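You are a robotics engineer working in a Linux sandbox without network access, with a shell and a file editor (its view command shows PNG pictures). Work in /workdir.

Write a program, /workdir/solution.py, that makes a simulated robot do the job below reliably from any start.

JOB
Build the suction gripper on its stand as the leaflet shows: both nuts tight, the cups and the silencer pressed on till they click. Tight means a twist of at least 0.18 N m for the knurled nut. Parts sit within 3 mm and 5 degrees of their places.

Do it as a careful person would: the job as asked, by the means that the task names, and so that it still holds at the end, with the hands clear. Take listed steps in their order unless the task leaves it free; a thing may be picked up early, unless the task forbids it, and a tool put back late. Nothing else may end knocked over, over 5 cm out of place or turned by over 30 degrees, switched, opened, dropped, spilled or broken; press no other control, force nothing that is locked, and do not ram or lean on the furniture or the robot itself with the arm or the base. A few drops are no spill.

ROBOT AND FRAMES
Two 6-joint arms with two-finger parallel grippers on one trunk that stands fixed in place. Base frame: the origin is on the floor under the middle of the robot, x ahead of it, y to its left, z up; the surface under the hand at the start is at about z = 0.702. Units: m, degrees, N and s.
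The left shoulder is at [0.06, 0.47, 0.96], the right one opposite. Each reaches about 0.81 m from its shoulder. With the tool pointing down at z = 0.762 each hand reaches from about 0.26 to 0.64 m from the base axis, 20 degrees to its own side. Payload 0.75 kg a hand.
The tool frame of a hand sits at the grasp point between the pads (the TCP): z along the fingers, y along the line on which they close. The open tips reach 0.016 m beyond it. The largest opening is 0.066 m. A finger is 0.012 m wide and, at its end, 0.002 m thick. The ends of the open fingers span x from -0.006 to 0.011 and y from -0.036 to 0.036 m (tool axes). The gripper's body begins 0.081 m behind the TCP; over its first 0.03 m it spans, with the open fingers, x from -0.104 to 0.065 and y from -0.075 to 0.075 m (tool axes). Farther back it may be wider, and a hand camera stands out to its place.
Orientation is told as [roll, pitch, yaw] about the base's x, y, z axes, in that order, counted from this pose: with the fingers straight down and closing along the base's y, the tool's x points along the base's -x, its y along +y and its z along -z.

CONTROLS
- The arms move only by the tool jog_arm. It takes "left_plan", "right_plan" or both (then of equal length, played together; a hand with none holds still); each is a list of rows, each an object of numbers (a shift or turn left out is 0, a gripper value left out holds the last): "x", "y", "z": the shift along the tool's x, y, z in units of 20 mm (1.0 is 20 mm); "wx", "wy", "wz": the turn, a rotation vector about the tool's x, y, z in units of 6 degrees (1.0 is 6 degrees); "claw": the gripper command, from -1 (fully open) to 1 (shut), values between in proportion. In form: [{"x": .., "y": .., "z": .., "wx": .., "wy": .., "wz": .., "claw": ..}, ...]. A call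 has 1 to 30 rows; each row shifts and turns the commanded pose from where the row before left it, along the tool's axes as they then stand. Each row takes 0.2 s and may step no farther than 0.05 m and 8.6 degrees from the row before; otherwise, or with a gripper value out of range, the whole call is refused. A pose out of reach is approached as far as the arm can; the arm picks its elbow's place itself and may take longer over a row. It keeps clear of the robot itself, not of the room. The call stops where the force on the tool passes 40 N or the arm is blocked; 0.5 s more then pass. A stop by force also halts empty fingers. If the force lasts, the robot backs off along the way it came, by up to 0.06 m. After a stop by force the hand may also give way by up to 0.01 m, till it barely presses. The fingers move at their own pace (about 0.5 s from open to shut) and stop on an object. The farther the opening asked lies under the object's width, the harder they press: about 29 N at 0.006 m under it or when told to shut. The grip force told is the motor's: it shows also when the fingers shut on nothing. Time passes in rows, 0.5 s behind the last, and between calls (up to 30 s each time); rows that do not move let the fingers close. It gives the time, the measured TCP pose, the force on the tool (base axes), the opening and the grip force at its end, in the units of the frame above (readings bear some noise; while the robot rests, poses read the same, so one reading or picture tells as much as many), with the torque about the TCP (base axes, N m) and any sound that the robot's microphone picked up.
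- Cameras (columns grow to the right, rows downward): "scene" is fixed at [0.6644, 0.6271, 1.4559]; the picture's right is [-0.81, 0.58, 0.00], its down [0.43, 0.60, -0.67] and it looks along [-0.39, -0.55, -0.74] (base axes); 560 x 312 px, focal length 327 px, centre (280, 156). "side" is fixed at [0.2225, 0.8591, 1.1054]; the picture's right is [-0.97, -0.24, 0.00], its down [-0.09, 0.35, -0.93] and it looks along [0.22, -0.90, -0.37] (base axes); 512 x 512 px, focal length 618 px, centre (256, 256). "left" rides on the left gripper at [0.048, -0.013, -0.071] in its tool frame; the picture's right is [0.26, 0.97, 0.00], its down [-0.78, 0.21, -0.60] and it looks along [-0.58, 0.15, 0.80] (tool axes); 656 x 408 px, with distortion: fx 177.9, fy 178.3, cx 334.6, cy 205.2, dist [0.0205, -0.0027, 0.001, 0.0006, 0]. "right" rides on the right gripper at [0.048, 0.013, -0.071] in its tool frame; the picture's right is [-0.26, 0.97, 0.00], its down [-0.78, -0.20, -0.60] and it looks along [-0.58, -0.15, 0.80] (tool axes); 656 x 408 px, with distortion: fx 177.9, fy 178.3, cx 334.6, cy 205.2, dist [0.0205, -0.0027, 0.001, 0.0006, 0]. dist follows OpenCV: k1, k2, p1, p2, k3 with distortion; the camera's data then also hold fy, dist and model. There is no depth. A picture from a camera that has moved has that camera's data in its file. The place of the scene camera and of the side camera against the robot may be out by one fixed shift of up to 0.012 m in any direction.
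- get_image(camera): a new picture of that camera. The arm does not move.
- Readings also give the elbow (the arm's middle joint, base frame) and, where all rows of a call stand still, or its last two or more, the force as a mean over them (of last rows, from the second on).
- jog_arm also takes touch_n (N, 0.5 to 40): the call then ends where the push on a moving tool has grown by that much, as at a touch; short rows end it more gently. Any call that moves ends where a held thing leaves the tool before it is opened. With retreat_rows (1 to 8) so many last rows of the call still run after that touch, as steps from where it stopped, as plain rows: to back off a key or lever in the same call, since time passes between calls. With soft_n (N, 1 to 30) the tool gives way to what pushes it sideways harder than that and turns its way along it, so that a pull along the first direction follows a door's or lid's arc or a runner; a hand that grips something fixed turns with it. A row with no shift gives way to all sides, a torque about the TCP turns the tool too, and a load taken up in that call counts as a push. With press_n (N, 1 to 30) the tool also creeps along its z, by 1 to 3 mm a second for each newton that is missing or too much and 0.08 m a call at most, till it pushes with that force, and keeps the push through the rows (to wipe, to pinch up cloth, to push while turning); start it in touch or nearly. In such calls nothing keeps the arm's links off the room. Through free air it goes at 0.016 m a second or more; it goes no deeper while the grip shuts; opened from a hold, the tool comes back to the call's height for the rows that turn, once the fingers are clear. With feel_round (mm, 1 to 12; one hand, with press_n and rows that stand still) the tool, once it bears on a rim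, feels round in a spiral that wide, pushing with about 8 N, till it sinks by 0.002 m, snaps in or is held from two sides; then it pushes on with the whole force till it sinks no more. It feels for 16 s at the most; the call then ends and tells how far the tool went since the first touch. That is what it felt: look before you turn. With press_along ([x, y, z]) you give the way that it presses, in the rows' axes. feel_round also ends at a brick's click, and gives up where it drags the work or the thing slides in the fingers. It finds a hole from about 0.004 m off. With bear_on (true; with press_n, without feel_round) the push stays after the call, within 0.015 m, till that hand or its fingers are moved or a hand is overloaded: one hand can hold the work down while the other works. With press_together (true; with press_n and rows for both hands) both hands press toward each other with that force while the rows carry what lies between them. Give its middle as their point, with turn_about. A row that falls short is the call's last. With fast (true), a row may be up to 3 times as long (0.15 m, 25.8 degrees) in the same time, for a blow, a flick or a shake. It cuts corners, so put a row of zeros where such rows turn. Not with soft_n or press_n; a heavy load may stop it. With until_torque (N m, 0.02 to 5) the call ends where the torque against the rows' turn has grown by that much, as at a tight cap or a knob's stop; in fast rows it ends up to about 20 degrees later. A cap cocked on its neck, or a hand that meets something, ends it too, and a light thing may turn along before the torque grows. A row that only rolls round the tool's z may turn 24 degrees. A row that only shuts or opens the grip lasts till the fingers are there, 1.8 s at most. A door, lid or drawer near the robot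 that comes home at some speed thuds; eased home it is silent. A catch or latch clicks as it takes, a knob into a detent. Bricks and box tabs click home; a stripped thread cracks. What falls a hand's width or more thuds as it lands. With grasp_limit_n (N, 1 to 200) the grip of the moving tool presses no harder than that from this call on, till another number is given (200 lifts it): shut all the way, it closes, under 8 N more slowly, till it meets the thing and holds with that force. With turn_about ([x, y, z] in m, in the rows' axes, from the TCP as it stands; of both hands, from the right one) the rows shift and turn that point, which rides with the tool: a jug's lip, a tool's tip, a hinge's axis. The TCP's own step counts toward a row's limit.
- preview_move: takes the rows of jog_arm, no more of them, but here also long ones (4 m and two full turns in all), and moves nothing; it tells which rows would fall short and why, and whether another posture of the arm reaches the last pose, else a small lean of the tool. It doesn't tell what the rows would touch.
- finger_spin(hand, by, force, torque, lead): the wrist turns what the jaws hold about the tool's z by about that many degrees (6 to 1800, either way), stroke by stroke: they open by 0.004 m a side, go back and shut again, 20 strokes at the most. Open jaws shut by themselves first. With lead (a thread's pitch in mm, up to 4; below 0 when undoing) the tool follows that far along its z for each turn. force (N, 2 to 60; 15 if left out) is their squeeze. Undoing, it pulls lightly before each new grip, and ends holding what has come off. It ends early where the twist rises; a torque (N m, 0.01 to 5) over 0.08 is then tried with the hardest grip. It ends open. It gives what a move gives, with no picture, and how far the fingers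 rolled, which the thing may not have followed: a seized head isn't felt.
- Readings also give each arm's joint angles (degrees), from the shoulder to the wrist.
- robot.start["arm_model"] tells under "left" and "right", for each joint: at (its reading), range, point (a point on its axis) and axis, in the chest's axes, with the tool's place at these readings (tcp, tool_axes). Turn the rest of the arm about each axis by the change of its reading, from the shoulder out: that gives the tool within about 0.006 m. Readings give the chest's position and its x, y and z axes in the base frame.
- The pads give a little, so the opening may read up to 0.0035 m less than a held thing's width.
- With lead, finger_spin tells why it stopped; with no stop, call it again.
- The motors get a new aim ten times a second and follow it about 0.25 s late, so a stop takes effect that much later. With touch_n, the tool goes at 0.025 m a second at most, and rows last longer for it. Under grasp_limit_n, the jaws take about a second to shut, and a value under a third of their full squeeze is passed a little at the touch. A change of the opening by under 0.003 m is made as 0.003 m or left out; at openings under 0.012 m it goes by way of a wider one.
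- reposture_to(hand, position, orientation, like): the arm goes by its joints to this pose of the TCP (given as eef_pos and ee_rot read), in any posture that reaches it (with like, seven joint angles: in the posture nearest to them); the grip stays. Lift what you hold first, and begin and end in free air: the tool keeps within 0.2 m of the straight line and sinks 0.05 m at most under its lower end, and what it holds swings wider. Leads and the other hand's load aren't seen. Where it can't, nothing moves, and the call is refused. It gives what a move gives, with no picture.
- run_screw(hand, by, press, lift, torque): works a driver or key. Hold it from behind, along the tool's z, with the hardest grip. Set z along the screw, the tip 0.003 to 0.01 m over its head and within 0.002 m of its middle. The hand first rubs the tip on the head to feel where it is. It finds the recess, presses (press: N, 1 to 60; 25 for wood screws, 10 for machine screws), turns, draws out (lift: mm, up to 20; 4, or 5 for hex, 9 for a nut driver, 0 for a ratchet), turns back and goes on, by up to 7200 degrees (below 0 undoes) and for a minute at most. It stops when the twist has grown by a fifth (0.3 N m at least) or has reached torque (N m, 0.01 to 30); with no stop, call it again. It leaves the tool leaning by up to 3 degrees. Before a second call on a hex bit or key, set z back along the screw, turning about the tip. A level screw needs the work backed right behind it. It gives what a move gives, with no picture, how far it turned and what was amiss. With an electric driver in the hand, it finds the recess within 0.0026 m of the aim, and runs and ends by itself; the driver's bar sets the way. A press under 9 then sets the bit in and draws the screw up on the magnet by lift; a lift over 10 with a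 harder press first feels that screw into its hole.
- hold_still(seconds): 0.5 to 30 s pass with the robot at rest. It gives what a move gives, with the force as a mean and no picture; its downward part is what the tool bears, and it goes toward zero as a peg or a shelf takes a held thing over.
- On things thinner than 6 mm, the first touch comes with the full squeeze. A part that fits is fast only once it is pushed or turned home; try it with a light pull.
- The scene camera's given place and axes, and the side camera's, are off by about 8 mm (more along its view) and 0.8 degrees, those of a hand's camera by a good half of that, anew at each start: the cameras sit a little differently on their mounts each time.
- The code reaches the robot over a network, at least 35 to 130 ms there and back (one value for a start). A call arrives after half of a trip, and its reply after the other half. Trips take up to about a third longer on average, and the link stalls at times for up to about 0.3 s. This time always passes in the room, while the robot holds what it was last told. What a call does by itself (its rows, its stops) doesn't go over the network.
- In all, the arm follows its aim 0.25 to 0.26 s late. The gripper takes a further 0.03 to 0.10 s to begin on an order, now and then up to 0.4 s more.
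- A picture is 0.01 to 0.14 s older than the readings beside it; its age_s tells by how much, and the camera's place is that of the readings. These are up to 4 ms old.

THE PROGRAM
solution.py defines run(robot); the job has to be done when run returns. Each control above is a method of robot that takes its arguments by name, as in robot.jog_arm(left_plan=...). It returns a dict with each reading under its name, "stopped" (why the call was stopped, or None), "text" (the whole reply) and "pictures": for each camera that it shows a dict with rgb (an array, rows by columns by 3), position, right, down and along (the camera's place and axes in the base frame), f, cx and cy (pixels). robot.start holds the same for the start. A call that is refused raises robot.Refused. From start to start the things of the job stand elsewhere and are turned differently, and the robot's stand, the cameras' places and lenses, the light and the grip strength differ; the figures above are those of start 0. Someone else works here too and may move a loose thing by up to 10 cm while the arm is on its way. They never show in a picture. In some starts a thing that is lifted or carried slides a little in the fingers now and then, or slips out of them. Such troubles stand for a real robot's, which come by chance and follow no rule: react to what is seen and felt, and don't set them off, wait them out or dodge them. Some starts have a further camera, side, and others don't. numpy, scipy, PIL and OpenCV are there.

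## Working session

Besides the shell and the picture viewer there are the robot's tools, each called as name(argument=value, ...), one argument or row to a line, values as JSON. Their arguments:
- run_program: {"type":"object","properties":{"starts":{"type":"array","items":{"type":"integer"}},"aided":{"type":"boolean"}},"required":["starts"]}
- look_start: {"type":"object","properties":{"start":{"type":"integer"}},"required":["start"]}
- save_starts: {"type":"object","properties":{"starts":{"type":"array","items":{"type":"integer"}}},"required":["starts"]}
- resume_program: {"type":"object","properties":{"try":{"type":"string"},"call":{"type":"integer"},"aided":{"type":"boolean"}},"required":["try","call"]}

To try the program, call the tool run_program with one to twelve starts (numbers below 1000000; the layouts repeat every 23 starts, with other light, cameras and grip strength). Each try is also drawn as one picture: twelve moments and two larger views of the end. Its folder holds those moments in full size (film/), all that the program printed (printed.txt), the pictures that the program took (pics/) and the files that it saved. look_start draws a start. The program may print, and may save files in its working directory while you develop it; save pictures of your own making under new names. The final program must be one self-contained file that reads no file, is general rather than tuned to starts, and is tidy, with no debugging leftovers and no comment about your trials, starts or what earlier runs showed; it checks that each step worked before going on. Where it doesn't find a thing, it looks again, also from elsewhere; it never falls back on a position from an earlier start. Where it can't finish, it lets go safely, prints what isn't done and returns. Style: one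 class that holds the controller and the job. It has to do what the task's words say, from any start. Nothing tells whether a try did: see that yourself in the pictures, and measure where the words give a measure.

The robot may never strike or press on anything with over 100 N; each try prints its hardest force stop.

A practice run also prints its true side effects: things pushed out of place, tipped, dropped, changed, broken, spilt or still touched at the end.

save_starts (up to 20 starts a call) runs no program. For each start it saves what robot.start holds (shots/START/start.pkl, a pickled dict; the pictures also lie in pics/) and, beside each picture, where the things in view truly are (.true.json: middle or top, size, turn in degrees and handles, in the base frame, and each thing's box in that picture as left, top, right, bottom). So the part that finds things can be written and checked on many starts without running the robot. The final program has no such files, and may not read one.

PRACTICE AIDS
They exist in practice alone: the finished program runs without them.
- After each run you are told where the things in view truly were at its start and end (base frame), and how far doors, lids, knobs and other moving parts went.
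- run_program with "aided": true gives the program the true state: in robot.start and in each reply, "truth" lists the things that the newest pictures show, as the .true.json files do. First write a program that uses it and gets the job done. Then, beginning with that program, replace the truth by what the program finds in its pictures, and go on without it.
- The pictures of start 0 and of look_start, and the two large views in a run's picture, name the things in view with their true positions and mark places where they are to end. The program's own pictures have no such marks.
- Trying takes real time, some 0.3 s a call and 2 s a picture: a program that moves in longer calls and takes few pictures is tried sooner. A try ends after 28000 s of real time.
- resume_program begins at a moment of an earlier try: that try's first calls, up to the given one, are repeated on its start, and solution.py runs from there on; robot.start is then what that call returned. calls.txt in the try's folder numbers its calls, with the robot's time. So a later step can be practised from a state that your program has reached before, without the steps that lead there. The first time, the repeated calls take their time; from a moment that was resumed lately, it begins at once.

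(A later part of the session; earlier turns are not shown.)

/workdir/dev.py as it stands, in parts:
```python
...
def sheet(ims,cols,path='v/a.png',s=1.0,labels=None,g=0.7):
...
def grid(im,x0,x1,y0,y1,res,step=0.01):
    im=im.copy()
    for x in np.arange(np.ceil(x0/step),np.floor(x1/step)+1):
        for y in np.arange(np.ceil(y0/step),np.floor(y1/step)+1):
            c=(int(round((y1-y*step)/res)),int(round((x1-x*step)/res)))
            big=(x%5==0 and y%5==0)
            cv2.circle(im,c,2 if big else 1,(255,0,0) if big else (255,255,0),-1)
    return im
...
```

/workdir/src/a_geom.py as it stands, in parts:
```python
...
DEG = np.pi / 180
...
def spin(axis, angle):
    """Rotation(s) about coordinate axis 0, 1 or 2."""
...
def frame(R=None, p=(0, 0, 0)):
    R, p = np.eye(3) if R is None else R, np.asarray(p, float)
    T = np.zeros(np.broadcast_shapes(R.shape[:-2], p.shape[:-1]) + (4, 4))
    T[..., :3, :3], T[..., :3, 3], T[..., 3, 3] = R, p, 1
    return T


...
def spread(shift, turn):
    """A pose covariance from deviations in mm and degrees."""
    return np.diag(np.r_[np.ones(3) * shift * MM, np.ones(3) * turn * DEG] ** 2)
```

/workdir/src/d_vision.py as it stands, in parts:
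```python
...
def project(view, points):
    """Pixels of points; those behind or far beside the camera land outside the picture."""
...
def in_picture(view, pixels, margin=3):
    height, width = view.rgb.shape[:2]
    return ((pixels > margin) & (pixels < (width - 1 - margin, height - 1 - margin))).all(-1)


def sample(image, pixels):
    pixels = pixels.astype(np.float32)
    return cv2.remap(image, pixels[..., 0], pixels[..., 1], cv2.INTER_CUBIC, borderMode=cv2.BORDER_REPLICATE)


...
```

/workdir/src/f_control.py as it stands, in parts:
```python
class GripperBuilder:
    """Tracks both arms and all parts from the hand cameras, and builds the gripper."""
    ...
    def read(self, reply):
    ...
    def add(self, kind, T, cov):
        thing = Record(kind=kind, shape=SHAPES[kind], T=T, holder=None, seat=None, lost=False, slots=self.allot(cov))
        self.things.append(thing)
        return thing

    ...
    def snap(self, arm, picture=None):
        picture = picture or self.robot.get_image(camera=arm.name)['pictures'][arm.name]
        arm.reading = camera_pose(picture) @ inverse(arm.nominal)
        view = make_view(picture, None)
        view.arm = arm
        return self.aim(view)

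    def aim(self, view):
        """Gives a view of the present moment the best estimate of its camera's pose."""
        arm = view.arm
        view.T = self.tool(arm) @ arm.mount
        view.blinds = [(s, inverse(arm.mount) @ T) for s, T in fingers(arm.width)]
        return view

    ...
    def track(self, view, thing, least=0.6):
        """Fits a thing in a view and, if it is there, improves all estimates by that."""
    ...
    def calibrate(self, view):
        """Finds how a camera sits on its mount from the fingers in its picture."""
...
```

run_program(
  starts=[0,1,2,3,4,5,6,7,8,9,10,11],
  aided=true,
)

```text
start 0: the program ran to its end; ended at 28 s after 26 calls; force stops 0; side effects: none; picture: runs/006_start0/film.png
truly, at the start (base frame, m): gripper manifold middle [0.422, 0.272, 0.729], turned 0.0 degrees; keeper plate middle [0.431, -0.184, 0.72], turned -3.0 degrees; suction stem middle [0.375, 0.414, 0.745], turned -98.0 degrees; suction stem middle [0.369, 0.366, 0.745], turned -98.0 degrees; suction stem middle [0.425, 0.407, 0.745], turned -98.0 degrees; suction stem middle [0.419, 0.359, 0.745], turned -98.0 degrees; suction stem middle [0.474, 0.4, 0.745], turned -98.0 degrees; suction stem middle [0.468, 0.353, 0.745], turned -98.0 degrees; spacer middle [0.524, 0.394, 0.733], turned -98.0 degrees; spacer middle [0.518, 0.346, 0.733], turned -98.0 degrees; green suction cup middle [0.303, -0.35, 0.713], turned -127.0 degrees; green suction cup middle [0.433, -0.274, 0.729], turned -164.0 degrees; red suction cup middle [0.491, -0.262, 0.734], turned -105.0 degrees; red suction cup middle [0.344, -0.287, 0.734], turned -50.0 degrees; orange suction cup middle [0.27, -0.086, 0.712], turned 142.0 degrees; orange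 suction cup middle [0.489, -0.094, 0.716], turned -98.0 degrees
truly, at the end (base frame, m): gripper manifold middle [0.422, 0.272, 0.729], turned 0.0 degrees; keeper plate middle [0.431, -0.184, 0.72], turned -3.0 degrees; suction stem middle [0.375, 0.414, 0.745], turned -98.0 degrees; suction stem middle [0.369, 0.366, 0.745], turned -98.0 degrees; suction stem middle [0.425, 0.407, 0.745], turned -98.0 degrees; suction stem middle [0.419, 0.359, 0.745], turned -98.0 degrees; suction stem middle [0.474, 0.4, 0.745], turned -98.0 degrees; suction stem middle [0.468, 0.353, 0.745], turned -98.0 degrees; spacer middle [0.524, 0.394, 0.733], turned -98.0 degrees; spacer middle [0.518, 0.346, 0.733], turned -98.0 degrees; green suction cup middle [0.303, -0.35, 0.713], turned -127.0 degrees; green suction cup middle [0.433, -0.274, 0.729], turned -164.0 degrees; red suction cup middle [0.491, -0.262, 0.734], turned -105.0 degrees; red suction cup middle [0.344, -0.287, 0.734], turned -50.0 degrees; orange suction cup middle [0.27, -0.086, 0.712], turned 142.0 degrees; orange suction cup middle [0.489, -0.094, 0.716], turned -98.0 degrees
True
True
calls 26 real 44 cpu 0

start 1: the program ran to its end; ended at 27 s after 26 calls; force stops 0; side effects: none; picture: runs/006_start1/film.png
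truly, at the start (base frame, m): gripper manifold middle [0.435, 0.234, 0.729], turned 3.0 degrees; keeper plate middle [0.49, -0.172, 0.72], turned 0.0 degrees; suction stem middle [0.357, 0.415, 0.745], turned -93.0 degrees; suction stem middle [0.354, 0.367, 0.745], turned -93.0 degrees; suction stem middle [0.407, 0.412, 0.745], turned -93.0 degrees; suction stem middle [0.404, 0.364, 0.745], turned -93.0 degrees; suction stem middle [0.456, 0.41, 0.745], turned -93.0 degrees; suction stem middle [0.454, 0.362, 0.745], turned -93.0 degrees; spacer middle [0.506, 0.408, 0.733], turned -93.0 degrees; spacer middle [0.504, 0.36, 0.733], turned -93.0 degrees; green suction cup middle [0.482, -0.025, 0.723], turned -170.0 degrees; green suction cup middle [0.409, -0.213, 0.713], turned 65.0 degrees; red suction cup middle [0.355, -0.356, 0.716], turned 45.0 degrees; red suction cup middle [0.55, -0.003, 0.728], turned 13.0 degrees; orange suction cup middle [0.313, -0.098, 0.712], turned -143.0 degrees; orange suction cup middle [0.497, -0.135, 0.712], turned 80.0 degrees
truly, at the end (base frame, m): gripper manifold middle [0.435, 0.234, 0.729], turned 3.0 degrees; keeper plate middle [0.49, -0.172, 0.72], turned 0.0 degrees; suction stem middle [0.357, 0.415, 0.745], turned -93.0 degrees; suction stem middle [0.354, 0.367, 0.745], turned -93.0 degrees; suction stem middle [0.407, 0.412, 0.745], turned -93.0 degrees; suction stem middle [0.404, 0.364, 0.745], turned -93.0 degrees; suction stem middle [0.456, 0.41, 0.745], turned -93.0 degrees; suction stem middle [0.454, 0.362, 0.745], turned -93.0 degrees; spacer middle [0.506, 0.408, 0.733], turned -93.0 degrees; spacer middle [0.504, 0.36, 0.733], turned -93.0 degrees; green suction cup middle [0.482, -0.025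, 0.723], turned -170.0 degrees; green suction cup middle [0.409, -0.213, 0.713], turned 65.0 degrees; red suction cup middle [0.355, -0.356, 0.716], turned 45.0 degrees; red suction cup middle [0.55, -0.003, 0.728], turned 13.0 degrees; orange suction cup middle [0.313, -0.098, 0.712], turned -143.0 degrees; orange suction cup middle [0.497, -0.135, 0.712], turned 80.0 degrees
True
True
calls 26 real 35 cpu 0

start 2: the program ran to its end; ended at 27 s after 26 calls; force stops 0; side effects: none; picture: runs/006_start2/film.png
truly, at the start (base frame, m): gripper manifold middle [0.455, 0.176, 0.729], turned 0.0 degrees; keeper plate middle [0.49, -0.272, 0.72], turned 0.0 degrees; suction stem middle [0.365, 0.329, 0.745], turned -96.0 degrees; suction stem middle [0.36, 0.281, 0.745], turned -96.0 degrees; suction stem middle [0.415, 0.324, 0.745], turned -96.0 degrees; suction stem middle [0.41, 0.276, 0.745], turned -96.0 degrees; suction stem middle [0.465, 0.319, 0.745], turned -96.0 degrees; suction stem middle [0.46, 0.271, 0.745], turned -96.0 degrees; spacer middle [0.514, 0.314, 0.733], turned -96.0 degrees; spacer middle [0.509, 0.266, 0.733], turned -96.0 degrees; green suction cup middle [0.312, -0.161, 0.713], turned 165.0 degrees; green suction cup middle [0.478, -0.322, 0.718], turned 100.0 degrees; red suction cup middle [0.442, -0.206, 0.718], turned 75.0 degrees; red suction cup middle [0.327, -0.407, 0.718], turned -164.0 degrees; orange suction cup middle [0.526, -0.379, 0.728], turned 95.0 degrees; orange suction cup middle [0.476, -0.383, 0.728], turned 67.0 degrees
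truly, at the end (base frame, m): gripper manifold middle [0.455, 0.176, 0.729], turned 0.0 degrees; keeper plate middle [0.49, -0.272, 0.72], turned 0.0 degrees; suction stem middle [0.365, 0.329, 0.745], turned -96.0 degrees; suction stem middle [0.36, 0.281, 0.745], turned -96.0 degrees; suction stem middle [0.415, 0.324, 0.745], turned -96.0 degrees; suction stem middle [0.41, 0.276, 0.745], turned -96.0 degrees; suction stem middle [0.465, 0.319, 0.745], turned -96.0 degrees; suction stem middle [0.46, 0.271, 0.745], turned -96.0 degrees; spacer middle [0.514, 0.314, 0.733], turned -96.0 degrees; spacer middle [0.509, 0.266, 0.733], turned -96.0 degrees; green suction cup middle [0.312, -0.161, 0.713], turned 165.0 degrees; green suction cup middle [0.478, -0.322, 0.718], turned 100.0 degrees; red suction cup middle [0.442, -0.206, 0.718], turned 75.0 degrees; orange suction cup middle [0.526, -0.379, 0.728], turned 95.0 degrees; orange suction cup middle [0.476, -0.383, 0.728], turned 67.0 degrees; knurled nut middle [0.321, -0.196, 0.709], turned 67.0 degrees
True
True
calls 26 real 40 cpu 0

start 3: the program ran to its end; ended at 29 s after 26 calls; force stops 0; side effects: none; picture: runs/006_start3/film.png
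truly, at the start (base frame, m): gripper manifold middle [0.456, 0.22, 0.729], turned -4.0 degrees; keeper plate middle [0.489, -0.216, 0.72], turned 2.0 degrees; suction stem middle [0.356, 0.367, 0.745], turned -96.0 degrees; suction stem middle [0.351, 0.319, 0.745], turned -96.0 degrees; suction stem middle [0.406, 0.362, 0.745], turned -96.0 degrees; suction stem middle [0.401, 0.314, 0.745], turned -96.0 degrees; suction stem middle [0.456, 0.357, 0.745], turned -96.0 degrees; suction stem middle [0.451, 0.309, 0.745], turned -96.0 degrees; spacer middle [0.506, 0.351, 0.733], turned -96.0 degrees; spacer middle [0.501, 0.304, 0.733], turned -96.0 degrees; green suction cup middle [0.357, -0.009, 0.713], turned 157.0 degrees; green suction cup middle [0.551, -0.16, 0.718], turned -65.0 degrees; red suction cup middle [0.394, -0.082, 0.718], turned 19.0 degrees; red suction cup middle [0.316, -0.087, 0.718], turned 50.0 degrees; orange suction cup middle [0.441, -0.105, 0.716], turned 170.0 degrees; orange suction cup middle [0.52, -0.059, 0.722], turned 60.0 degrees
truly, at the end (base frame, m): gripper manifold middle [0.456, 0.22, 0.729], turned -4.0 degrees; keeper plate middle [0.489, -0.216, 0.72], turned 2.0 degrees; suction stem middle [0.356, 0.367, 0.745], turned -96.0 degrees; suction stem middle [0.351, 0.319, 0.745], turned -96.0 degrees; suction stem middle [0.406, 0.362, 0.745], turned -96.0 degrees; suction stem middle [0.401, 0.314, 0.745], turned -96.0 degrees; suction stem middle [0.456, 0.357, 0.745], turned -96.0 degrees; suction stem middle [0.451, 0.309, 0.745], turned -96.0 degrees; spacer middle [0.506, 0.351, 0.733], turned -96.0 degrees; spacer middle [0.501, 0.304, 0.733], turned -96.0 degrees; green suction cup middle [0.357, -0.009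, 0.713], turned 157.0 degrees; green suction cup middle [0.551, -0.16, 0.718], turned -65.0 degrees; red suction cup middle [0.394, -0.082, 0.718], turned 19.0 degrees; red suction cup middle [0.316, -0.087, 0.718], turned 50.0 degrees; orange suction cup middle [0.441, -0.105, 0.716], turned 170.0 degrees; orange suction cup middle [0.52, -0.059, 0.722], turned 60.0 degrees
True
True
calls 26 real 43 cpu 0

start 4: the program ran to its end; ended at 29 s after 26 calls; force stops 0; side effects: none; picture: runs/006_start4/film.png
truly, at the start (base frame, m): gripper manifold middle [0.422, 0.263, 0.729], turned -7.0 degrees; keeper plate middle [0.434, -0.192, 0.72], turned -3.0 degrees; suction stem middle [0.362, 0.427, 0.745], turned -95.0 degrees; suction stem middle [0.358, 0.379, 0.745], turned -95.0 degrees; suction stem middle [0.412, 0.423, 0.745], turned -95.0 degrees; suction stem middle [0.407, 0.375, 0.745], turned -95.0 degrees; suction stem middle [0.461, 0.418, 0.745], turned -95.0 degrees; suction stem middle [0.457, 0.371, 0.745], turned -95.0 degrees; spacer middle [0.511, 0.414, 0.733], turned -95.0 degrees; spacer middle [0.507, 0.366, 0.733], turned -95.0 degrees; green suction cup middle [0.527, -0.111, 0.713], turned -36.0 degrees; green suction cup middle [0.455, -0.308, 0.729], turned 73.0 degrees; red suction cup middle [0.37, -0.322, 0.734], turned 93.0 degrees; red suction cup middle [0.269, -0.248, 0.718], turned -34.0 degrees; orange suction cup middle [0.256, -0.144, 0.712], turned -134.0 degrees; orange suction cup middle [0.419, 0.012, 0.722], turned -178.0 degrees
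truly, at the end (base frame, m): gripper manifold middle [0.422, 0.263, 0.729], turned -7.0 degrees; keeper plate middle [0.434, -0.192, 0.72], turned -3.0 degrees; suction stem middle [0.362, 0.427, 0.745], turned -95.0 degrees; suction stem middle [0.358, 0.379, 0.745], turned -95.0 degrees; suction stem middle [0.412, 0.423, 0.745], turned -95.0 degrees; suction stem middle [0.407, 0.375, 0.745], turned -95.0 degrees; suction stem middle [0.461, 0.418, 0.745], turned -95.0 degrees; suction stem middle [0.457, 0.371, 0.745], turned -95.0 degrees; spacer middle [0.511, 0.414, 0.733], turned -95.0 degrees; spacer middle [0.507, 0.366, 0.733], turned -95.0 degrees; green suction cup middle [0.527, -0.111, 0.713], turned -36.0 degrees; green suction cup middle [0.455, -0.308, 0.729], turned 73.0 degrees; red suction cup middle [0.37, -0.322, 0.734], turned 93.0 degrees; red suction cup middle [0.269, -0.248, 0.718], turned -34.0 degrees; orange suction cup middle [0.256, -0.144, 0.712], turned -134.0 degrees; orange suction cup middle [0.419, 0.012, 0.722], turned -178.0 degrees
True
True
calls 26 real 41 cpu 1

start 5: the program ran to its end; ended at 26 s after 26 calls; force stops 0; side effects: none; picture: runs/006_start5/film.png
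truly, at the start (base frame, m): gripper manifold middle [0.536, 0.433, 0.729], turned 1.0 degrees; keeper plate middle [0.483, -0.303, 0.72], turned -1.0 degrees; suction stem middle [0.489, 0.258, 0.745], turned -87.0 degrees; suction stem middle [0.492, 0.21, 0.745], turned -87.0 degrees; suction stem middle [0.539, 0.261, 0.745], turned -87.0 degrees; suction stem middle [0.542, 0.213, 0.745], turned -87.0 degrees; suction stem middle [0.589, 0.264, 0.745], turned -87.0 degrees; suction stem middle [0.592, 0.216, 0.745], turned -87.0 degrees; spacer middle [0.639, 0.267, 0.733], turned -87.0 degrees; spacer middle [0.642, 0.219, 0.733], turned -87.0 degrees; green suction cup middle [0.384, -0.161, 0.713], turned -66.0 degrees; green suction cup middle [0.391, -0.132, 0.713], turned 48.0 degrees; red suction cup middle [0.383, -0.414, 0.718], turned -82.0 degrees; red suction cup middle [0.493, -0.152, 0.718], turned -24.0 degrees; orange suction cup middle [0.487, -0.098, 0.712], turned -102.0 degrees; orange suction cup middle [0.583, -0.103, 0.722], turned -48.0 degrees
truly, at the end (base frame, m): gripper manifold middle [0.536, 0.433, 0.729], turned 1.0 degrees; keeper plate middle [0.483, -0.303, 0.72], turned -1.0 degrees; suction stem middle [0.489, 0.258, 0.745], turned -87.0 degrees; suction stem middle [0.492, 0.21, 0.745], turned -87.0 degrees; suction stem middle [0.539, 0.261, 0.745], turned -87.0 degrees; suction stem middle [0.542, 0.213, 0.745], turned -87.0 degrees; suction stem middle [0.589, 0.264, 0.745], turned -87.0 degrees; suction stem middle [0.592, 0.216, 0.745], turned -87.0 degrees; spacer middle [0.639, 0.267, 0.733], turned -87.0 degrees; spacer middle [0.642, 0.219, 0.733], turned -87.0 degrees; green suction cup middle [0.384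, -0.161, 0.713], turned -66.0 degrees; green suction cup middle [0.391, -0.132, 0.713], turned 48.0 degrees; red suction cup middle [0.383, -0.414, 0.718], turned -82.0 degrees; red suction cup middle [0.493, -0.152, 0.718], turned -24.0 degrees; orange suction cup middle [0.487, -0.098, 0.712], turned -102.0 degrees; orange suction cup middle [0.583, -0.103, 0.722], turned -48.0 degrees
True
True
calls 26 real 40 cpu 0

start 6: the program ran to its end; ended at 27 s after 26 calls; force stops 0; side effects: none; picture: runs/006_start6/film.png
truly, at the start (base frame, m): gripper manifold middle [0.503, 0.189, 0.729], turned 7.0 degrees; keeper plate middle [0.571, -0.26, 0.72], turned 6.0 degrees; suction stem middle [0.426, 0.378, 0.745], turned -100.0 degrees; suction stem middle [0.417, 0.331, 0.745], turned -100.0 degrees; suction stem middle [0.475, 0.369, 0.745], turned -100.0 degrees; suction stem middle [0.466, 0.321, 0.745], turned -100.0 degrees; suction stem middle [0.524, 0.36, 0.745], turned -100.0 degrees; suction stem middle [0.516, 0.312, 0.745], turned -100.0 degrees; spacer middle [0.574, 0.35, 0.733], turned -100.0 degrees; spacer middle [0.565, 0.303, 0.733], turned -100.0 degrees; green suction cup middle [0.408, -0.171, 0.713], turned -121.0 degrees; green suction cup middle [0.47, -0.128, 0.713], turned -130.0 degrees; red suction cup middle [0.492, -0.063, 0.718], turned -164.0 degrees; red suction cup middle [0.563, -0.061, 0.728], turned 107.0 degrees; orange suction cup middle [0.646, -0.401, 0.728], turned -78.0 degrees; orange suction cup middle [0.362, -0.308, 0.712], turned 148.0 degrees
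truly, at the end (base frame, m): gripper manifold middle [0.503, 0.189, 0.729], turned 7.0 degrees; keeper plate middle [0.571, -0.26, 0.72], turned 6.0 degrees; suction stem middle [0.426, 0.378, 0.745], turned -100.0 degrees; suction stem middle [0.417, 0.331, 0.745], turned -100.0 degrees; suction stem middle [0.475, 0.369, 0.745], turned -100.0 degrees; suction stem middle [0.466, 0.321, 0.745], turned -100.0 degrees; suction stem middle [0.524, 0.36, 0.745], turned -100.0 degrees; suction stem middle [0.516, 0.312, 0.745], turned -100.0 degrees; spacer middle [0.574, 0.35, 0.733], turned -100.0 degrees; spacer middle [0.565, 0.303, 0.733], turned -100.0 degrees; green suction cup middle [0.408, -0.171, 0.713], turned -121.0 degrees; green suction cup middle [0.47, -0.128, 0.713], turned -130.0 degrees; red suction cup middle [0.492, -0.063, 0.718], turned -164.0 degrees; red suction cup middle [0.563, -0.061, 0.728], turned 107.0 degrees; orange suction cup middle [0.646, -0.401, 0.728], turned -78.0 degrees; orange suction cup middle [0.362, -0.308, 0.712], turned 148.0 degrees
True
True
calls 26 real 42 cpu 0

start 7: the program ran to its end; ended at 28 s after 26 calls; force stops 0; side effects: none; picture: runs/006_start7/film.png
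truly, at the start (base frame, m): gripper manifold middle [0.496, 0.157, 0.729], turned 8.0 degrees; keeper plate middle [0.532, -0.285, 0.72], turned -3.0 degrees; suction stem middle [0.422, 0.31, 0.745], turned -89.0 degrees; suction stem middle [0.423, 0.262, 0.745], turned -89.0 degrees; suction stem middle [0.472, 0.311, 0.745], turned -89.0 degrees; suction stem middle [0.473, 0.263, 0.745], turned -89.0 degrees; suction stem middle [0.522, 0.312, 0.745], turned -89.0 degrees; suction stem middle [0.523, 0.264, 0.745], turned -89.0 degrees; spacer middle [0.572, 0.313, 0.733], turned -89.0 degrees; spacer middle [0.573, 0.265, 0.733], turned -89.0 degrees; green suction cup middle [0.418, -0.217, 0.713], turned -140.0 degrees; green suction cup middle [0.596, -0.409, 0.729], turned 102.0 degrees; red suction cup middle [0.363, -0.402, 0.718], turned 39.0 degrees; red suction cup middle [0.582, -0.199, 0.718], turned 158.0 degrees; orange suction cup middle [0.437, -0.185, 0.712], turned -98.0 degrees; orange suction cup middle [0.587, -0.078, 0.722], turned 142.0 degrees
truly, at the end (base frame, m): gripper manifold middle [0.496, 0.157, 0.729], turned 8.0 degrees; keeper plate middle [0.532, -0.285, 0.72], turned -3.0 degrees; suction stem middle [0.422, 0.31, 0.745], turned -89.0 degrees; suction stem middle [0.423, 0.262, 0.745], turned -89.0 degrees; suction stem middle [0.472, 0.311, 0.745], turned -89.0 degrees; suction stem middle [0.473, 0.263, 0.745], turned -89.0 degrees; suction stem middle [0.522, 0.312, 0.745], turned -89.0 degrees; suction stem middle [0.523, 0.264, 0.745], turned -89.0 degrees; spacer middle [0.572, 0.313, 0.733], turned -89.0 degrees; spacer middle [0.573, 0.265, 0.733], turned -89.0 degrees; green suction cup middle [0.418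, -0.217, 0.713], turned -140.0 degrees; green suction cup middle [0.596, -0.409, 0.729], turned 102.0 degrees; red suction cup middle [0.363, -0.402, 0.718], turned 39.0 degrees; red suction cup middle [0.582, -0.199, 0.718], turned 158.0 degrees; orange suction cup middle [0.437, -0.185, 0.712], turned -98.0 degrees; orange suction cup middle [0.587, -0.078, 0.722], turned 142.0 degrees
True
True
calls 26 real 37 cpu 0

start 8: the program ran to its end; ended at 28 s after 26 calls; force stops 0; side effects: none; picture: runs/006_start8/film.png
truly, at the start (base frame, m): gripper manifold middle [0.405, 0.146, 0.729], turned 57.0 degrees; keeper plate middle [0.49, -0.225, 0.72], turned -6.0 degrees; suction stem middle [0.423, 0.372, 0.745], turned -77.0 degrees; suction stem middle [0.434, 0.325, 0.745], turned -77.0 degrees; suction stem middle [0.472, 0.383, 0.745], turned -77.0 degrees; suction stem middle [0.483, 0.337, 0.745], turned -77.0 degrees; suction stem middle [0.521, 0.395, 0.745], turned -77.0 degrees; suction stem middle [0.532, 0.348, 0.745], turned -77.0 degrees; spacer middle [0.57, 0.406, 0.733], turned -77.0 degrees; spacer middle [0.58, 0.359, 0.733], turned -77.0 degrees; green suction cup middle [0.334, -0.177, 0.713], turned -91.0 degrees; green suction cup middle [0.539, -0.159, 0.713], turned -76.0 degrees; red suction cup middle [0.316, -0.331, 0.718], turned 171.0 degrees; red suction cup middle [0.431, -0.132, 0.718], turned -175.0 degrees; orange suction cup middle [0.393, -0.164, 0.712], turned -150.0 degrees; orange suction cup middle [0.329, -0.362, 0.712], turned 114.0 degrees
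truly, at the end (base frame, m): gripper manifold middle [0.405, 0.146, 0.729], turned 57.0 degrees; keeper plate middle [0.49, -0.225, 0.72], turned -6.0 degrees; suction stem middle [0.423, 0.372, 0.745], turned -77.0 degrees; suction stem middle [0.434, 0.325, 0.745], turned -77.0 degrees; suction stem middle [0.472, 0.383, 0.745], turned -77.0 degrees; suction stem middle [0.483, 0.337, 0.745], turned -77.0 degrees; suction stem middle [0.521, 0.395, 0.745], turned -77.0 degrees; suction stem middle [0.532, 0.348, 0.745], turned -77.0 degrees; spacer middle [0.57, 0.406, 0.733], turned -77.0 degrees; spacer middle [0.58, 0.359, 0.733], turned -77.0 degrees; green suction cup middle [0.334, -0.177, 0.713], turned -91.0 degrees; green suction cup middle [0.539, -0.159, 0.713], turned -76.0 degrees; red suction cup middle [0.316, -0.331, 0.718], turned 171.0 degrees; red suction cup middle [0.431, -0.132, 0.718], turned -175.0 degrees; orange suction cup middle [0.393, -0.164, 0.712], turned -150.0 degrees; orange suction cup middle [0.329, -0.362, 0.712], turned 114.0 degrees
True
True
calls 26 real 42 cpu 0

start 9: the program ran to its end; ended at 28 s after 26 calls; force stops 0; side effects: none; picture: runs/006_start9/film.png
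truly, at the start (base frame, m): gripper manifold middle [0.282, 0.158, 0.729], turned 96.0 degrees; keeper plate middle [0.386, -0.174, 0.72], turned 0.0 degrees; suction stem middle [0.267, 0.397, 0.745], turned -90.0 degrees; suction stem middle [0.266, 0.349, 0.745], turned -90.0 degrees; suction stem middle [0.317, 0.397, 0.745], turned -90.0 degrees; suction stem middle [0.316, 0.349, 0.745], turned -90.0 degrees; suction stem middle [0.367, 0.397, 0.745], turned -90.0 degrees; suction stem middle [0.366, 0.349, 0.745], turned -90.0 degrees; spacer middle [0.417, 0.397, 0.733], turned -90.0 degrees; spacer middle [0.416, 0.349, 0.733], turned -90.0 degrees; green suction cup middle [0.253, -0.255, 0.713], turned -89.0 degrees; green suction cup middle [0.335, -0.038, 0.713], turned 165.0 degrees; red suction cup middle [0.453, -0.108, 0.718], turned 16.0 degrees; red suction cup middle [0.364, -0.327, 0.734], turned -89.0 degrees; orange suction cup middle [0.391, -0.215, 0.712], turned -105.0 degrees; orange suction cup middle [0.414, -0.326, 0.734], turned -89.0 degrees
truly, at the end (base frame, m): gripper manifold middle [0.282, 0.158, 0.729], turned 96.0 degrees; keeper plate middle [0.386, -0.174, 0.72], turned 0.0 degrees; suction stem middle [0.267, 0.397, 0.745], turned -90.0 degrees; suction stem middle [0.266, 0.349, 0.745], turned -90.0 degrees; suction stem middle [0.317, 0.397, 0.745], turned -90.0 degrees; suction stem middle [0.316, 0.349, 0.745], turned -90.0 degrees; suction stem middle [0.367, 0.397, 0.745], turned -90.0 degrees; suction stem middle [0.366, 0.349, 0.745], turned -90.0 degrees; spacer middle [0.417, 0.397, 0.733], turned -90.0 degrees; spacer middle [0.416, 0.349, 0.733], turned -90.0 degrees; green suction cup middle [0.253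, -0.255, 0.713], turned -89.0 degrees; green suction cup middle [0.335, -0.038, 0.713], turned 165.0 degrees; red suction cup middle [0.453, -0.108, 0.718], turned 16.0 degrees; red suction cup middle [0.364, -0.327, 0.734], turned -89.0 degrees; orange suction cup middle [0.391, -0.215, 0.712], turned -105.0 degrees; orange suction cup middle [0.414, -0.326, 0.734], turned -89.0 degrees
True
True
calls 26 real 35 cpu 0

start 10: the program ran to its end; ended at 27 s after 26 calls; force stops 0; side effects: none; picture: runs/006_start10/film.png
truly, at the start (base frame, m): gripper manifold middle [0.401, 0.123, 0.729], turned 19.0 degrees; keeper plate middle [0.462, -0.333, 0.72], turned -3.0 degrees; suction stem middle [0.327, 0.295, 0.745], turned -86.0 degrees; suction stem middle [0.331, 0.247, 0.745], turned -86.0 degrees; suction stem middle [0.377, 0.299, 0.745], turned -86.0 degrees; suction stem middle [0.381, 0.251, 0.745], turned -86.0 degrees; suction stem middle [0.427, 0.303, 0.745], turned -86.0 degrees; suction stem middle [0.431, 0.255, 0.745], turned -86.0 degrees; spacer middle [0.477, 0.307, 0.733], turned -86.0 degrees; spacer middle [0.48, 0.259, 0.733], turned -86.0 degrees; green suction cup middle [0.252, -0.274, 0.713], turned 163.0 degrees; green suction cup middle [0.304, -0.454, 0.72], turned -180.0 degrees; red suction cup middle [0.469, -0.148, 0.728], turned -92.0 degrees; red suction cup middle [0.268, -0.358, 0.718], turned 33.0 degrees; orange suction cup middle [0.266, -0.189, 0.712], turned 165.0 degrees; orange suction cup middle [0.427, -0.164, 0.722], turned -19.0 degrees
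truly, at the end (base frame, m): gripper manifold middle [0.401, 0.123, 0.729], turned 19.0 degrees; keeper plate middle [0.462, -0.333, 0.72], turned -3.0 degrees; suction stem middle [0.327, 0.295, 0.745], turned -86.0 degrees; suction stem middle [0.331, 0.247, 0.745], turned -86.0 degrees; suction stem middle [0.377, 0.299, 0.745], turned -86.0 degrees; suction stem middle [0.381, 0.251, 0.745], turned -86.0 degrees; suction stem middle [0.427, 0.303, 0.745], turned -86.0 degrees; suction stem middle [0.431, 0.255, 0.745], turned -86.0 degrees; spacer middle [0.477, 0.307, 0.733], turned -86.0 degrees; spacer middle [0.48, 0.259, 0.733], turned -86.0 degrees; green suction cup middle [0.252, -0.274, 0.713], turned 163.0 degrees; green suction cup middle [0.304, -0.454, 0.72], turned -180.0 degrees; red suction cup middle [0.469, -0.148, 0.728], turned -92.0 degrees; red suction cup middle [0.268, -0.358, 0.718], turned 33.0 degrees; orange suction cup middle [0.266, -0.189, 0.712], turned 165.0 degrees; orange suction cup middle [0.427, -0.164, 0.722], turned -19.0 degrees
True
True
calls 26 real 35 cpu 0

start 11: the program ran to its end; ended at 28 s after 26 calls; force stops 0; side effects: none; picture: runs/006_start11/film.png
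truly, at the start (base frame, m): gripper manifold middle [0.413, 0.135, 0.729], turned -10.0 degrees; keeper plate middle [0.44, -0.322, 0.72], turned 0.0 degrees; suction stem middle [0.353, 0.298, 0.745], turned -89.0 degrees; suction stem middle [0.353, 0.25, 0.745], turned -89.0 degrees; suction stem middle [0.403, 0.298, 0.745], turned -89.0 degrees; suction stem middle [0.403, 0.25, 0.745], turned -89.0 degrees; suction stem middle [0.453, 0.299, 0.745], turned -89.0 degrees; suction stem middle [0.453, 0.251, 0.745], turned -89.0 degrees; spacer middle [0.503, 0.3, 0.733], turned -89.0 degrees; spacer middle [0.503, 0.252, 0.733], turned -89.0 degrees; green suction cup middle [0.352, -0.261, 0.713], turned 177.0 degrees; green suction cup middle [0.525, -0.464, 0.729], turned 178.0 degrees; red suction cup middle [0.31, -0.136, 0.718], turned 105.0 degrees; red suction cup middle [0.318, -0.412, 0.734], turned 65.0 degrees; orange suction cup middle [0.384, -0.276, 0.712], turned 6.0 degrees; orange suction cup middle [0.264, -0.283, 0.712], turned -129.0 degrees
truly, at the end (base frame, m): gripper manifold middle [0.413, 0.135, 0.729], turned -10.0 degrees; keeper plate middle [0.44, -0.322, 0.72], turned 0.0 degrees; suction stem middle [0.353, 0.298, 0.745], turned -89.0 degrees; suction stem middle [0.353, 0.25, 0.745], turned -89.0 degrees; suction stem middle [0.403, 0.298, 0.745], turned -89.0 degrees; suction stem middle [0.403, 0.25, 0.745], turned -89.0 degrees; suction stem middle [0.453, 0.299, 0.745], turned -89.0 degrees; suction stem middle [0.453, 0.251, 0.745], turned -89.0 degrees; spacer middle [0.503, 0.3, 0.733], turned -89.0 degrees; spacer middle [0.503, 0.252, 0.733], turned -89.0 degrees; green suction cup middle [0.352, -0.261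, 0.713], turned 177.0 degrees; green suction cup middle [0.525, -0.464, 0.729], turned 178.0 degrees; red suction cup middle [0.31, -0.136, 0.718], turned 105.0 degrees; red suction cup middle [0.318, -0.412, 0.734], turned 65.0 degrees; orange suction cup middle [0.384, -0.276, 0.712], turned 6.0 degrees; knurled nut middle [0.469, -0.176, 0.719], turned 68.0 degrees
True
True
calls 26 real 41 cpu 0
```

```bash
cd /workdir && cat >> vdev.py <<'EOF'
for f in ['']: exec(compile(''.join(open(f).read() for f in sorted(glob.glob('/workdir/src/[f-y]_*.py'))),'cls','exec'))
def tap(run): return pickle.load(open(f'/workdir/runs/{run}/tap.pkl','rb'))
def pics(run,tag=None): return [(list(l['r']['pictures'].values())[0]) for l in tap(run)[1] if l['name']=='get_image' and (tag is None or l['tag'] in tag)]
EOF
python3 - <<'EOF'
from vdev import *
seen=set()
for s in range(12):
    st,L=tap(f'006_start{s}')
    for l in L:
        for t in l['r'].get('truth',[]):
            k=(t['name'],tuple(t['size']),t['tilt'],tuple(t['foot_top_z']))
            if k not in seen and ('cup' not in t['name']) : seen.add(k); print(s,k,t['centre'])
P=pics('006_start6',('s','c'))
sheet([p['rgb'] for p in P],3,'v/b.png',1.0,g=.9)
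EOF
```

```text
0 ('gripper manifold', (0.25, 0.056, 0.054), 0, (0.702, 0.755)) [0.422, 0.272, 0.729]
0 ('keeper plate', (0.21, 0.056, 0.008), 0, (0.716, 0.724)) [0.431, -0.184, 0.72]
0 ('suction stem', (0.018, 0.018, 0.074), 0, (0.708, 0.782)) [0.375, 0.414, 0.745]
0 ('spacer', (0.018, 0.018, 0.014), 0, (0.726, 0.74)) [0.524, 0.394, 0.733]
11 ('knurled nut', (0.026, 0.026, 0.014), 0, (0.712, 0.726)) [0.469, -0.176, 0.719]
```

View /workdir/v/b.png

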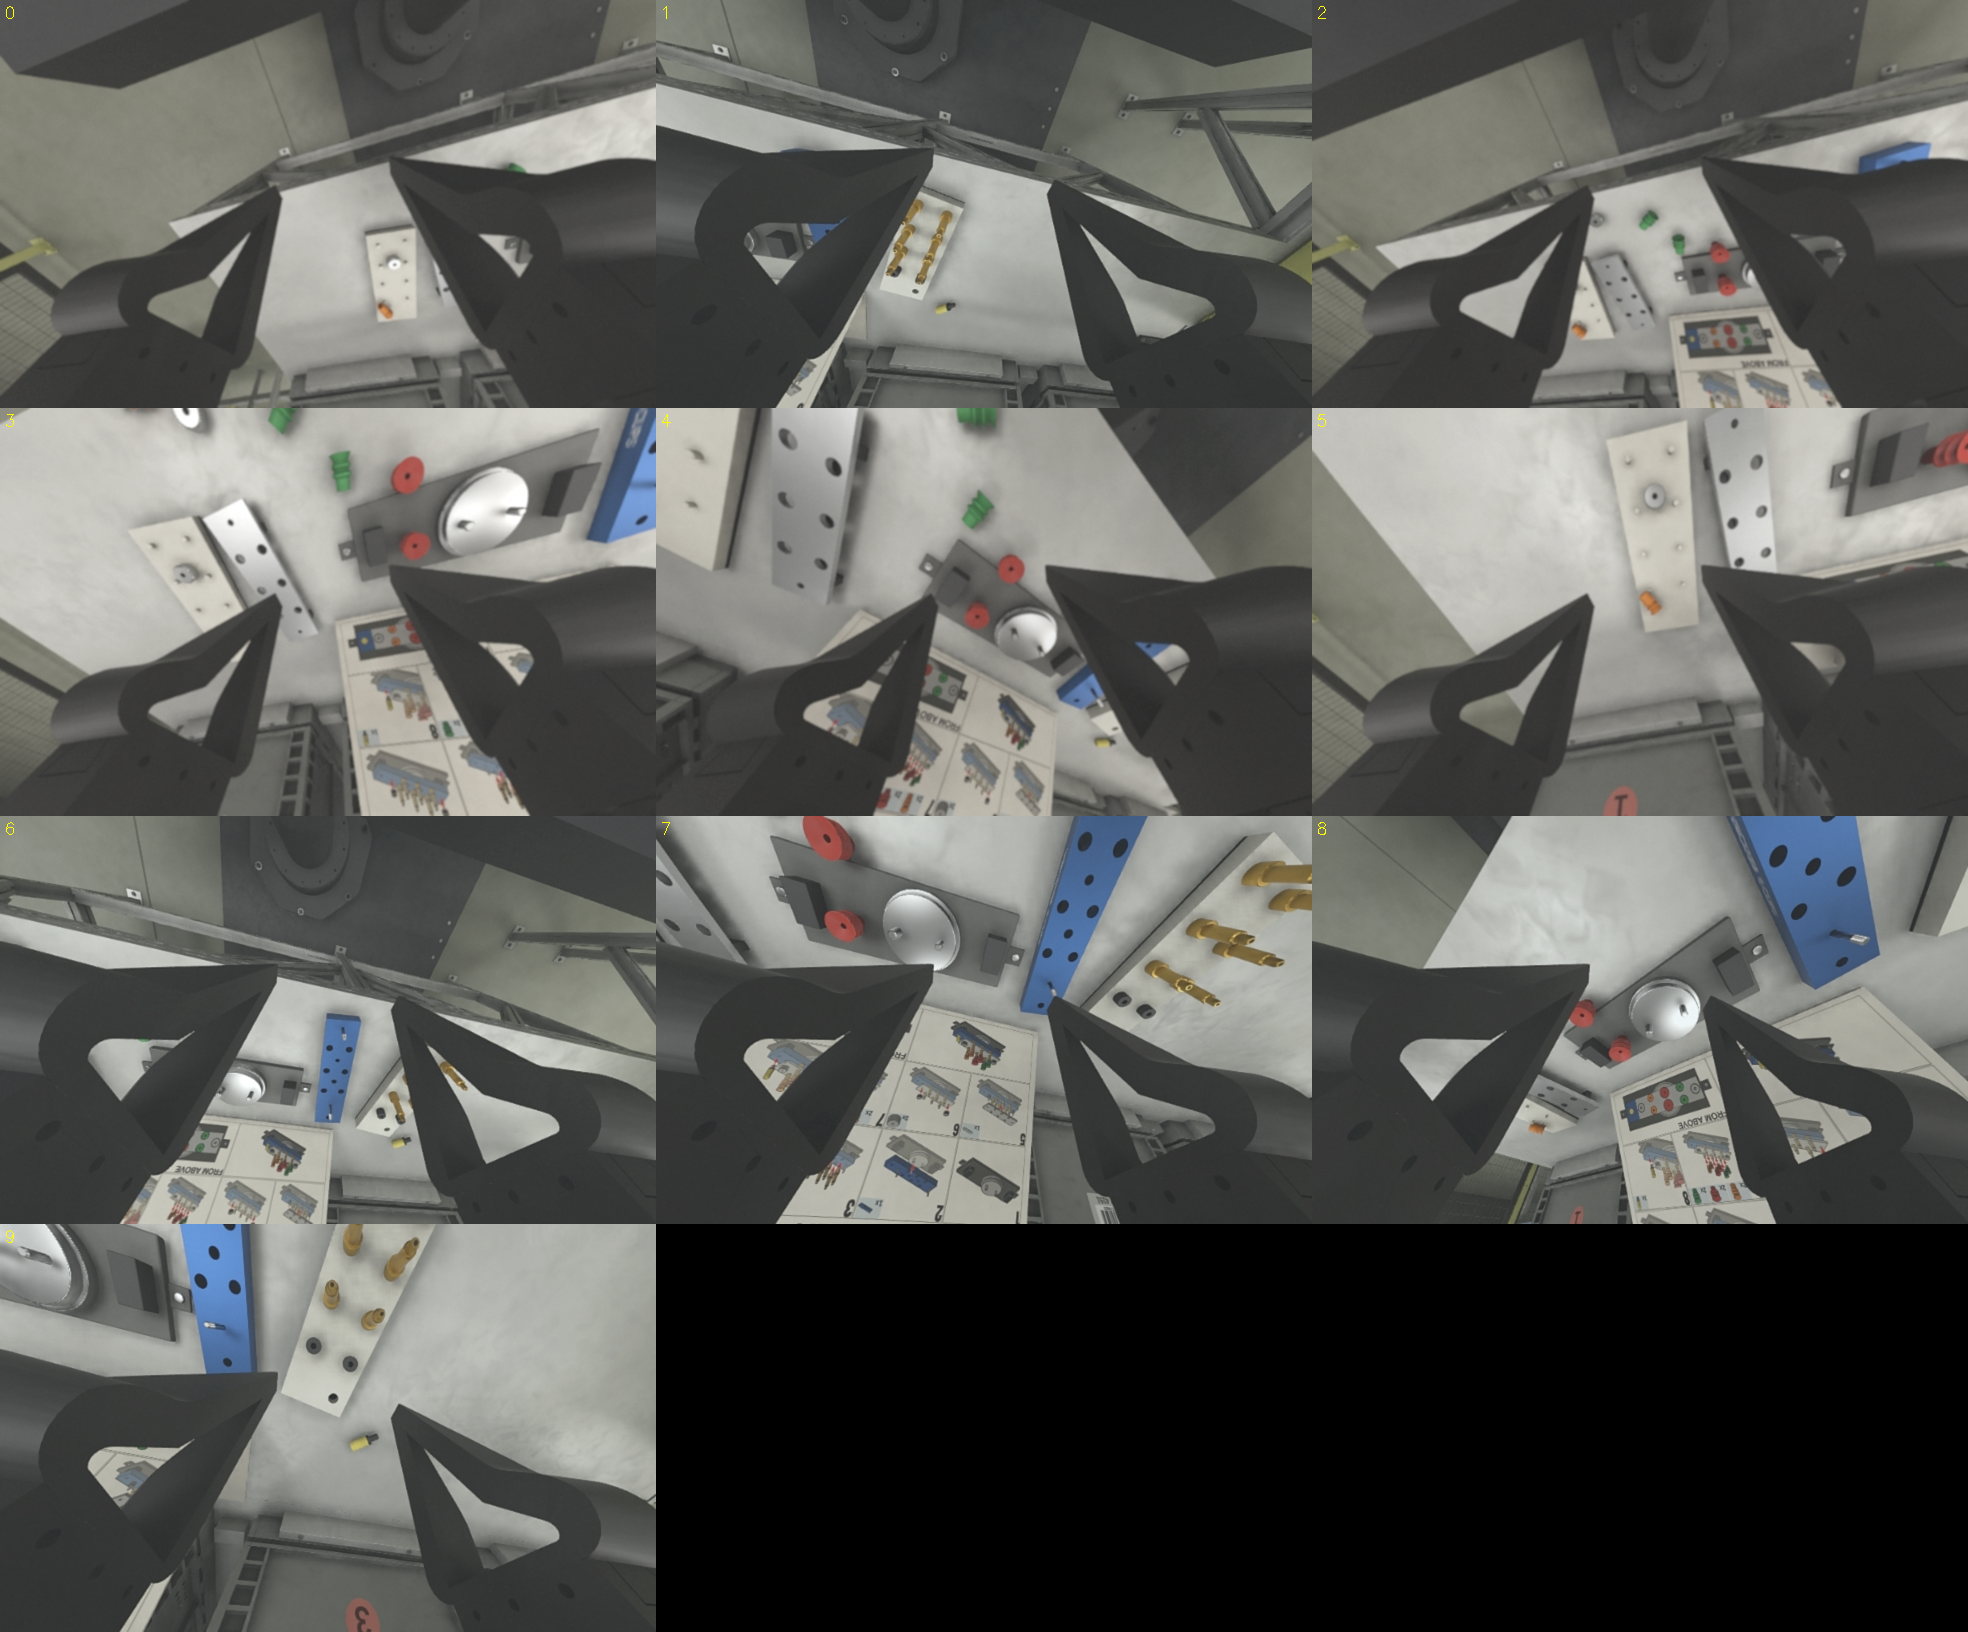

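```bash
cd /workdir && cat >> vdev.py <<'EOF'
KIND={'gripper manifold':'manifold','keeper plate':'keeper','suction stem':'stem','spacer':'spacer','green suction cup':'green','red suction cup':'red','orange suction cup':'orange','knurled nut':'nut'}
def tpose(t):
    k=KIND[t['name']]; c=np.array(t['centre']); R=spin(2,t['yaw']*DEG)
    if k in('manifold','keeper','stem','spacer') and t['tilt']<3: c[2]=t['foot_top_z'][0]; return frame(R,c-R@[.02*(k=='manifold'),0,0])
def replay(run,each=None):
    st,L=tap(run); b=GripperBuilder(Record(start=st)); arms={a.name:a for a in b.arms}; views=[]
    for a in b.arms: b.calibrate(b.snap(a,st['pictures'][a.name]))
    for t in st['truth']:
        if KIND[t['name']] in('manifold','keeper'): b.add(KIND[t['name']],tpose(t),spread(np.array([.4,.4,.2]),np.array([.02,.02,.3])))
    def see(a,p,tag):
        v=b.snap(a,p); b.calibrate(v); v.res=[b.track(v,t) for t in b.things]; v.q=a.q; v.reading=a.reading; v.width=a.width; v.tag=tag
        if tag!='claw': views.append(v)
    for a in b.arms: see(a,st['pictures'][a.name],'start')
    for l in L:
        if l['name']=='get_image': h=l['kw']['camera']; see(arms[h],l['r']['pictures'][h],l['tag'])
        else: b.read(l['r'])
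    for v in views:
        a=v.arm; a.q,a.reading,a.width,a.play=v.q,v.reading,v.width,np.zeros(6); b.aim(v)
    return b,views
def top_view(v,z,x0,x1,y0,y1,res):
    X,Y=np.meshgrid(np.arange(x1,x0,-res),np.arange(y1,y0,-res),indexing='ij'); P=np.stack([X,Y,0*X+z],-1); uv=project(v,P)
    return np.clip(sample(v.rgb,uv)*190*in_picture(v,uv)[...,None],0,255).astype(np.uint8)
EOF
python3 - <<'EOF'
from vdev import *
for s in range(12):
    b,V=replay(f'006_start{s}')
    print(s,[a.offset/DEG for a in b.arms],np.sqrt(np.diag(b.cov))[:6]/DEG,' '.join('%.1f/%d'%(r.share,r.count) for v in V for r in v.res if r.edges is not None))
b,V=replay('006_start6')
from dev import grid
ims=[grid(top_view(V[i],z,.47,.65,-.15,.2,.0004),.47,.65,-.15,.2,.0004) for i,z in((5,.712),(9,.712),(5,.732),(9,.732))]
sheet(ims,2,g=1)
EOF
```

```text
0 [array([ 1.72, -0.06, -0.05, -3.73,  1.1 , -3.9 ]), array([ 3.54, -1.27, -0.16,  1.08,  0.92,  2.29])] [0.06 0.1  0.16 0.08 0.13 0.11] 1.0/278 0.9/206 0.9/172 0.5/118 0.5/19 0.9/58 0.5/123 0.2/46 0.4/69 0.3/62 0.4/102 0.3/47 1.0/282 1.0/54 1.0/275 1.0/69 1.0/295 1.0/155 1.0/196
1 [array([-0.24, -0.4 ,  0.65, -0.03, -1.28,  5.47]), array([-1.56,  0.97, -1.93,  1.87,  4.6 , -3.39])] [0.06 0.11 0.18 0.08 0.14 0.11] 1.0/265 1.0/246 1.0/269 1.0/248 0.9/69 1.0/24 1.0/251 1.0/67 0.9/237 1.0/125 0.9/250 0.9/210 1.0/240 1.0/235 1.0/166 1.0/201 1.0/178 1.0/209
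2 [array([ 1.06,  0.99, -1.46, -0.71,  3.35,  3.28]), array([ 0.19, -0.19,  0.24,  0.48, -0.79, -3.02])] [0.06 0.12 0.21 0.08 0.18 0.11] 1.0/229 1.0/112 1.0/264 0.9/212 1.0/60 0.9/33 1.0/43 0.9/195 1.0/140 1.0/209 1.0/128 1.0/228 1.0/214 0.9/265 0.6/168 1.0/272 1.0/178 1.0/204
3 [array([ 0.17, -0.13,  0.07, -0.13, -0.14, -2.04]), array([ 4.77, -0.73,  0.37, -3.37,  2.24,  1.23])] [0.06 0.12 0.2  0.08 0.16 0.11] 1.0/267 1.0/159 0.9/184 0.4/115 0.7/12 1.0/71 0.5/127 0.3/23 0.3/63 0.2/51 0.4/101 0.2/32 1.0/266 0.8/12 1.0/282 1.0/99 1.0/258 0.9/121 1.0/219
4 [array([-0.34, -0.28,  0.36,  0.49, -0.84,  1.72]), array([ 0.24,  0.26, -0.16, -1.04,  0.03, -2.97])] [0.06 0.11 0.17 0.08 0.14 0.11] 1.0/242 1.0/153 0.9/205 0.9/14 1.0/55 1.0/249 1.0/35 0.9/186 1.0/161 1.0/222 0.9/160 1.0/231 1.0/18 1.0/312 1.0/65 1.0/234 0.9/171 1.0/214
5 [array([ 0.13, -0.67,  0.93, -0.88, -1.59, -0.59]), array([ 1.08, -0.29,  0.52, -2.11, -1.7 , -1.81])] [0.08 0.1  0.17 0.09 0.14 0.13] 0.9/90 0.9/158 0.8/120 1.0/123 1.0/234 0.9/133 1.0/230 0.8/63 1.0/213 0.9/198 0.9/33 1.0/205 1.0/80 0.9/171 1.0/236
6 [array([ 0.16, -0.31,  0.47, -0.64, -0.81,  0.93]), array([-1.09,  0.18, -0.59,  2.19,  1.14, -0.77])] [0.06 0.14 0.25 0.09 0.19 0.11] 1.0/229 1.0/21 1.0/147 0.8/153 1.0/48 0.8/236 1.0/82 0.8/223 1.0/71 1.0/245 0.8/192 1.0/291 1.0/241 1.0/36 1.0/175 0.9/172 1.0/154
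7 [array([ 1.35, -0.31,  0.48, -3.46, -0.51,  0.82]), array([ 1.22, -0.32,  0.49, -2.43, -1.96,  1.99])] [0.06 0.13 0.23 0.08 0.19 0.11] 1.0/226 0.2/39 1.0/143 0.9/181 1.0/97 0.6/23 1.0/45 0.9/222 1.0/70 1.0/228 1.0/102 1.0/231 1.0/207 1.0/286 1.0/258 1.0/131 1.0/237 0.9/170 1.0/202
8 [array([ 0.58, -0.02, -0.15, -0.89,  0.43, -1.14]), array([ 0.07, -0.57,  0.97,  0.57, -1.8 , -1.62])] [0.06 0.11 0.18 0.08 0.15 0.1 ] 1.0/276 0.9/252 1.0/286 1.0/240 0.9/23 1.0/139 1.0/61 0.9/237 1.0/83 1.0/201 0.9/62 1.0/228 1.0/195 1.0/263 1.0/228 1.0/71 1.0/270 1.0/171 1.0/84
9 [array([ 0.8 , -0.81,  0.92, -3.14, -1.91, -2.15]), array([ 0.42,  0.47, -0.57, -1.69,  0.73,  3.42])] [0.07 0.1  0.13 0.1  0.12 0.13] 1.0/168 1.0/143 0.9/94 1.0/263 1.0/175 1.0/240 1.0/165 1.0/249 0.7/32 1.0/249 1.0/56 1.0/248 1.0/211 1.0/275 0.9/175 0.9/245 1.0/155 1.0/232 0.9/125
10 [array([-0.11, -0.4 ,  0.6 , -0.74, -1.54,  0.33]), array([-2.  , -0.49,  0.4 ,  5.05,  0.01, -2.32])] [0.06 0.12 0.21 0.08 0.16 0.11] 1.0/231 1.0/229 0.9/86 1.0/234 1.0/206 1.0/90 0.9/81 1.0/68 0.9/170 1.0/103 1.0/247 0.9/168 1.0/273 1.0/225 1.0/122 1.0/159 0.9/162 1.0/154
11 [array([ 0.51, -0.61,  0.62, -2.16, -1.32,  2.29]), array([ 0.45,  1.01, -1.41, -2.26,  1.87,  0.28])] [0.06 0.12 0.2  0.08 0.16 0.1 ] 1.0/229 1.0/106 1.0/249 0.7/117 1.0/134 1.0/101 1.0/105 1.0/118 1.0/49 1.0/231 1.0/120 1.0/252 1.0/209 1.0/277 1.0/306 1.0/49 1.0/209 0.9/180 1.0/188
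```

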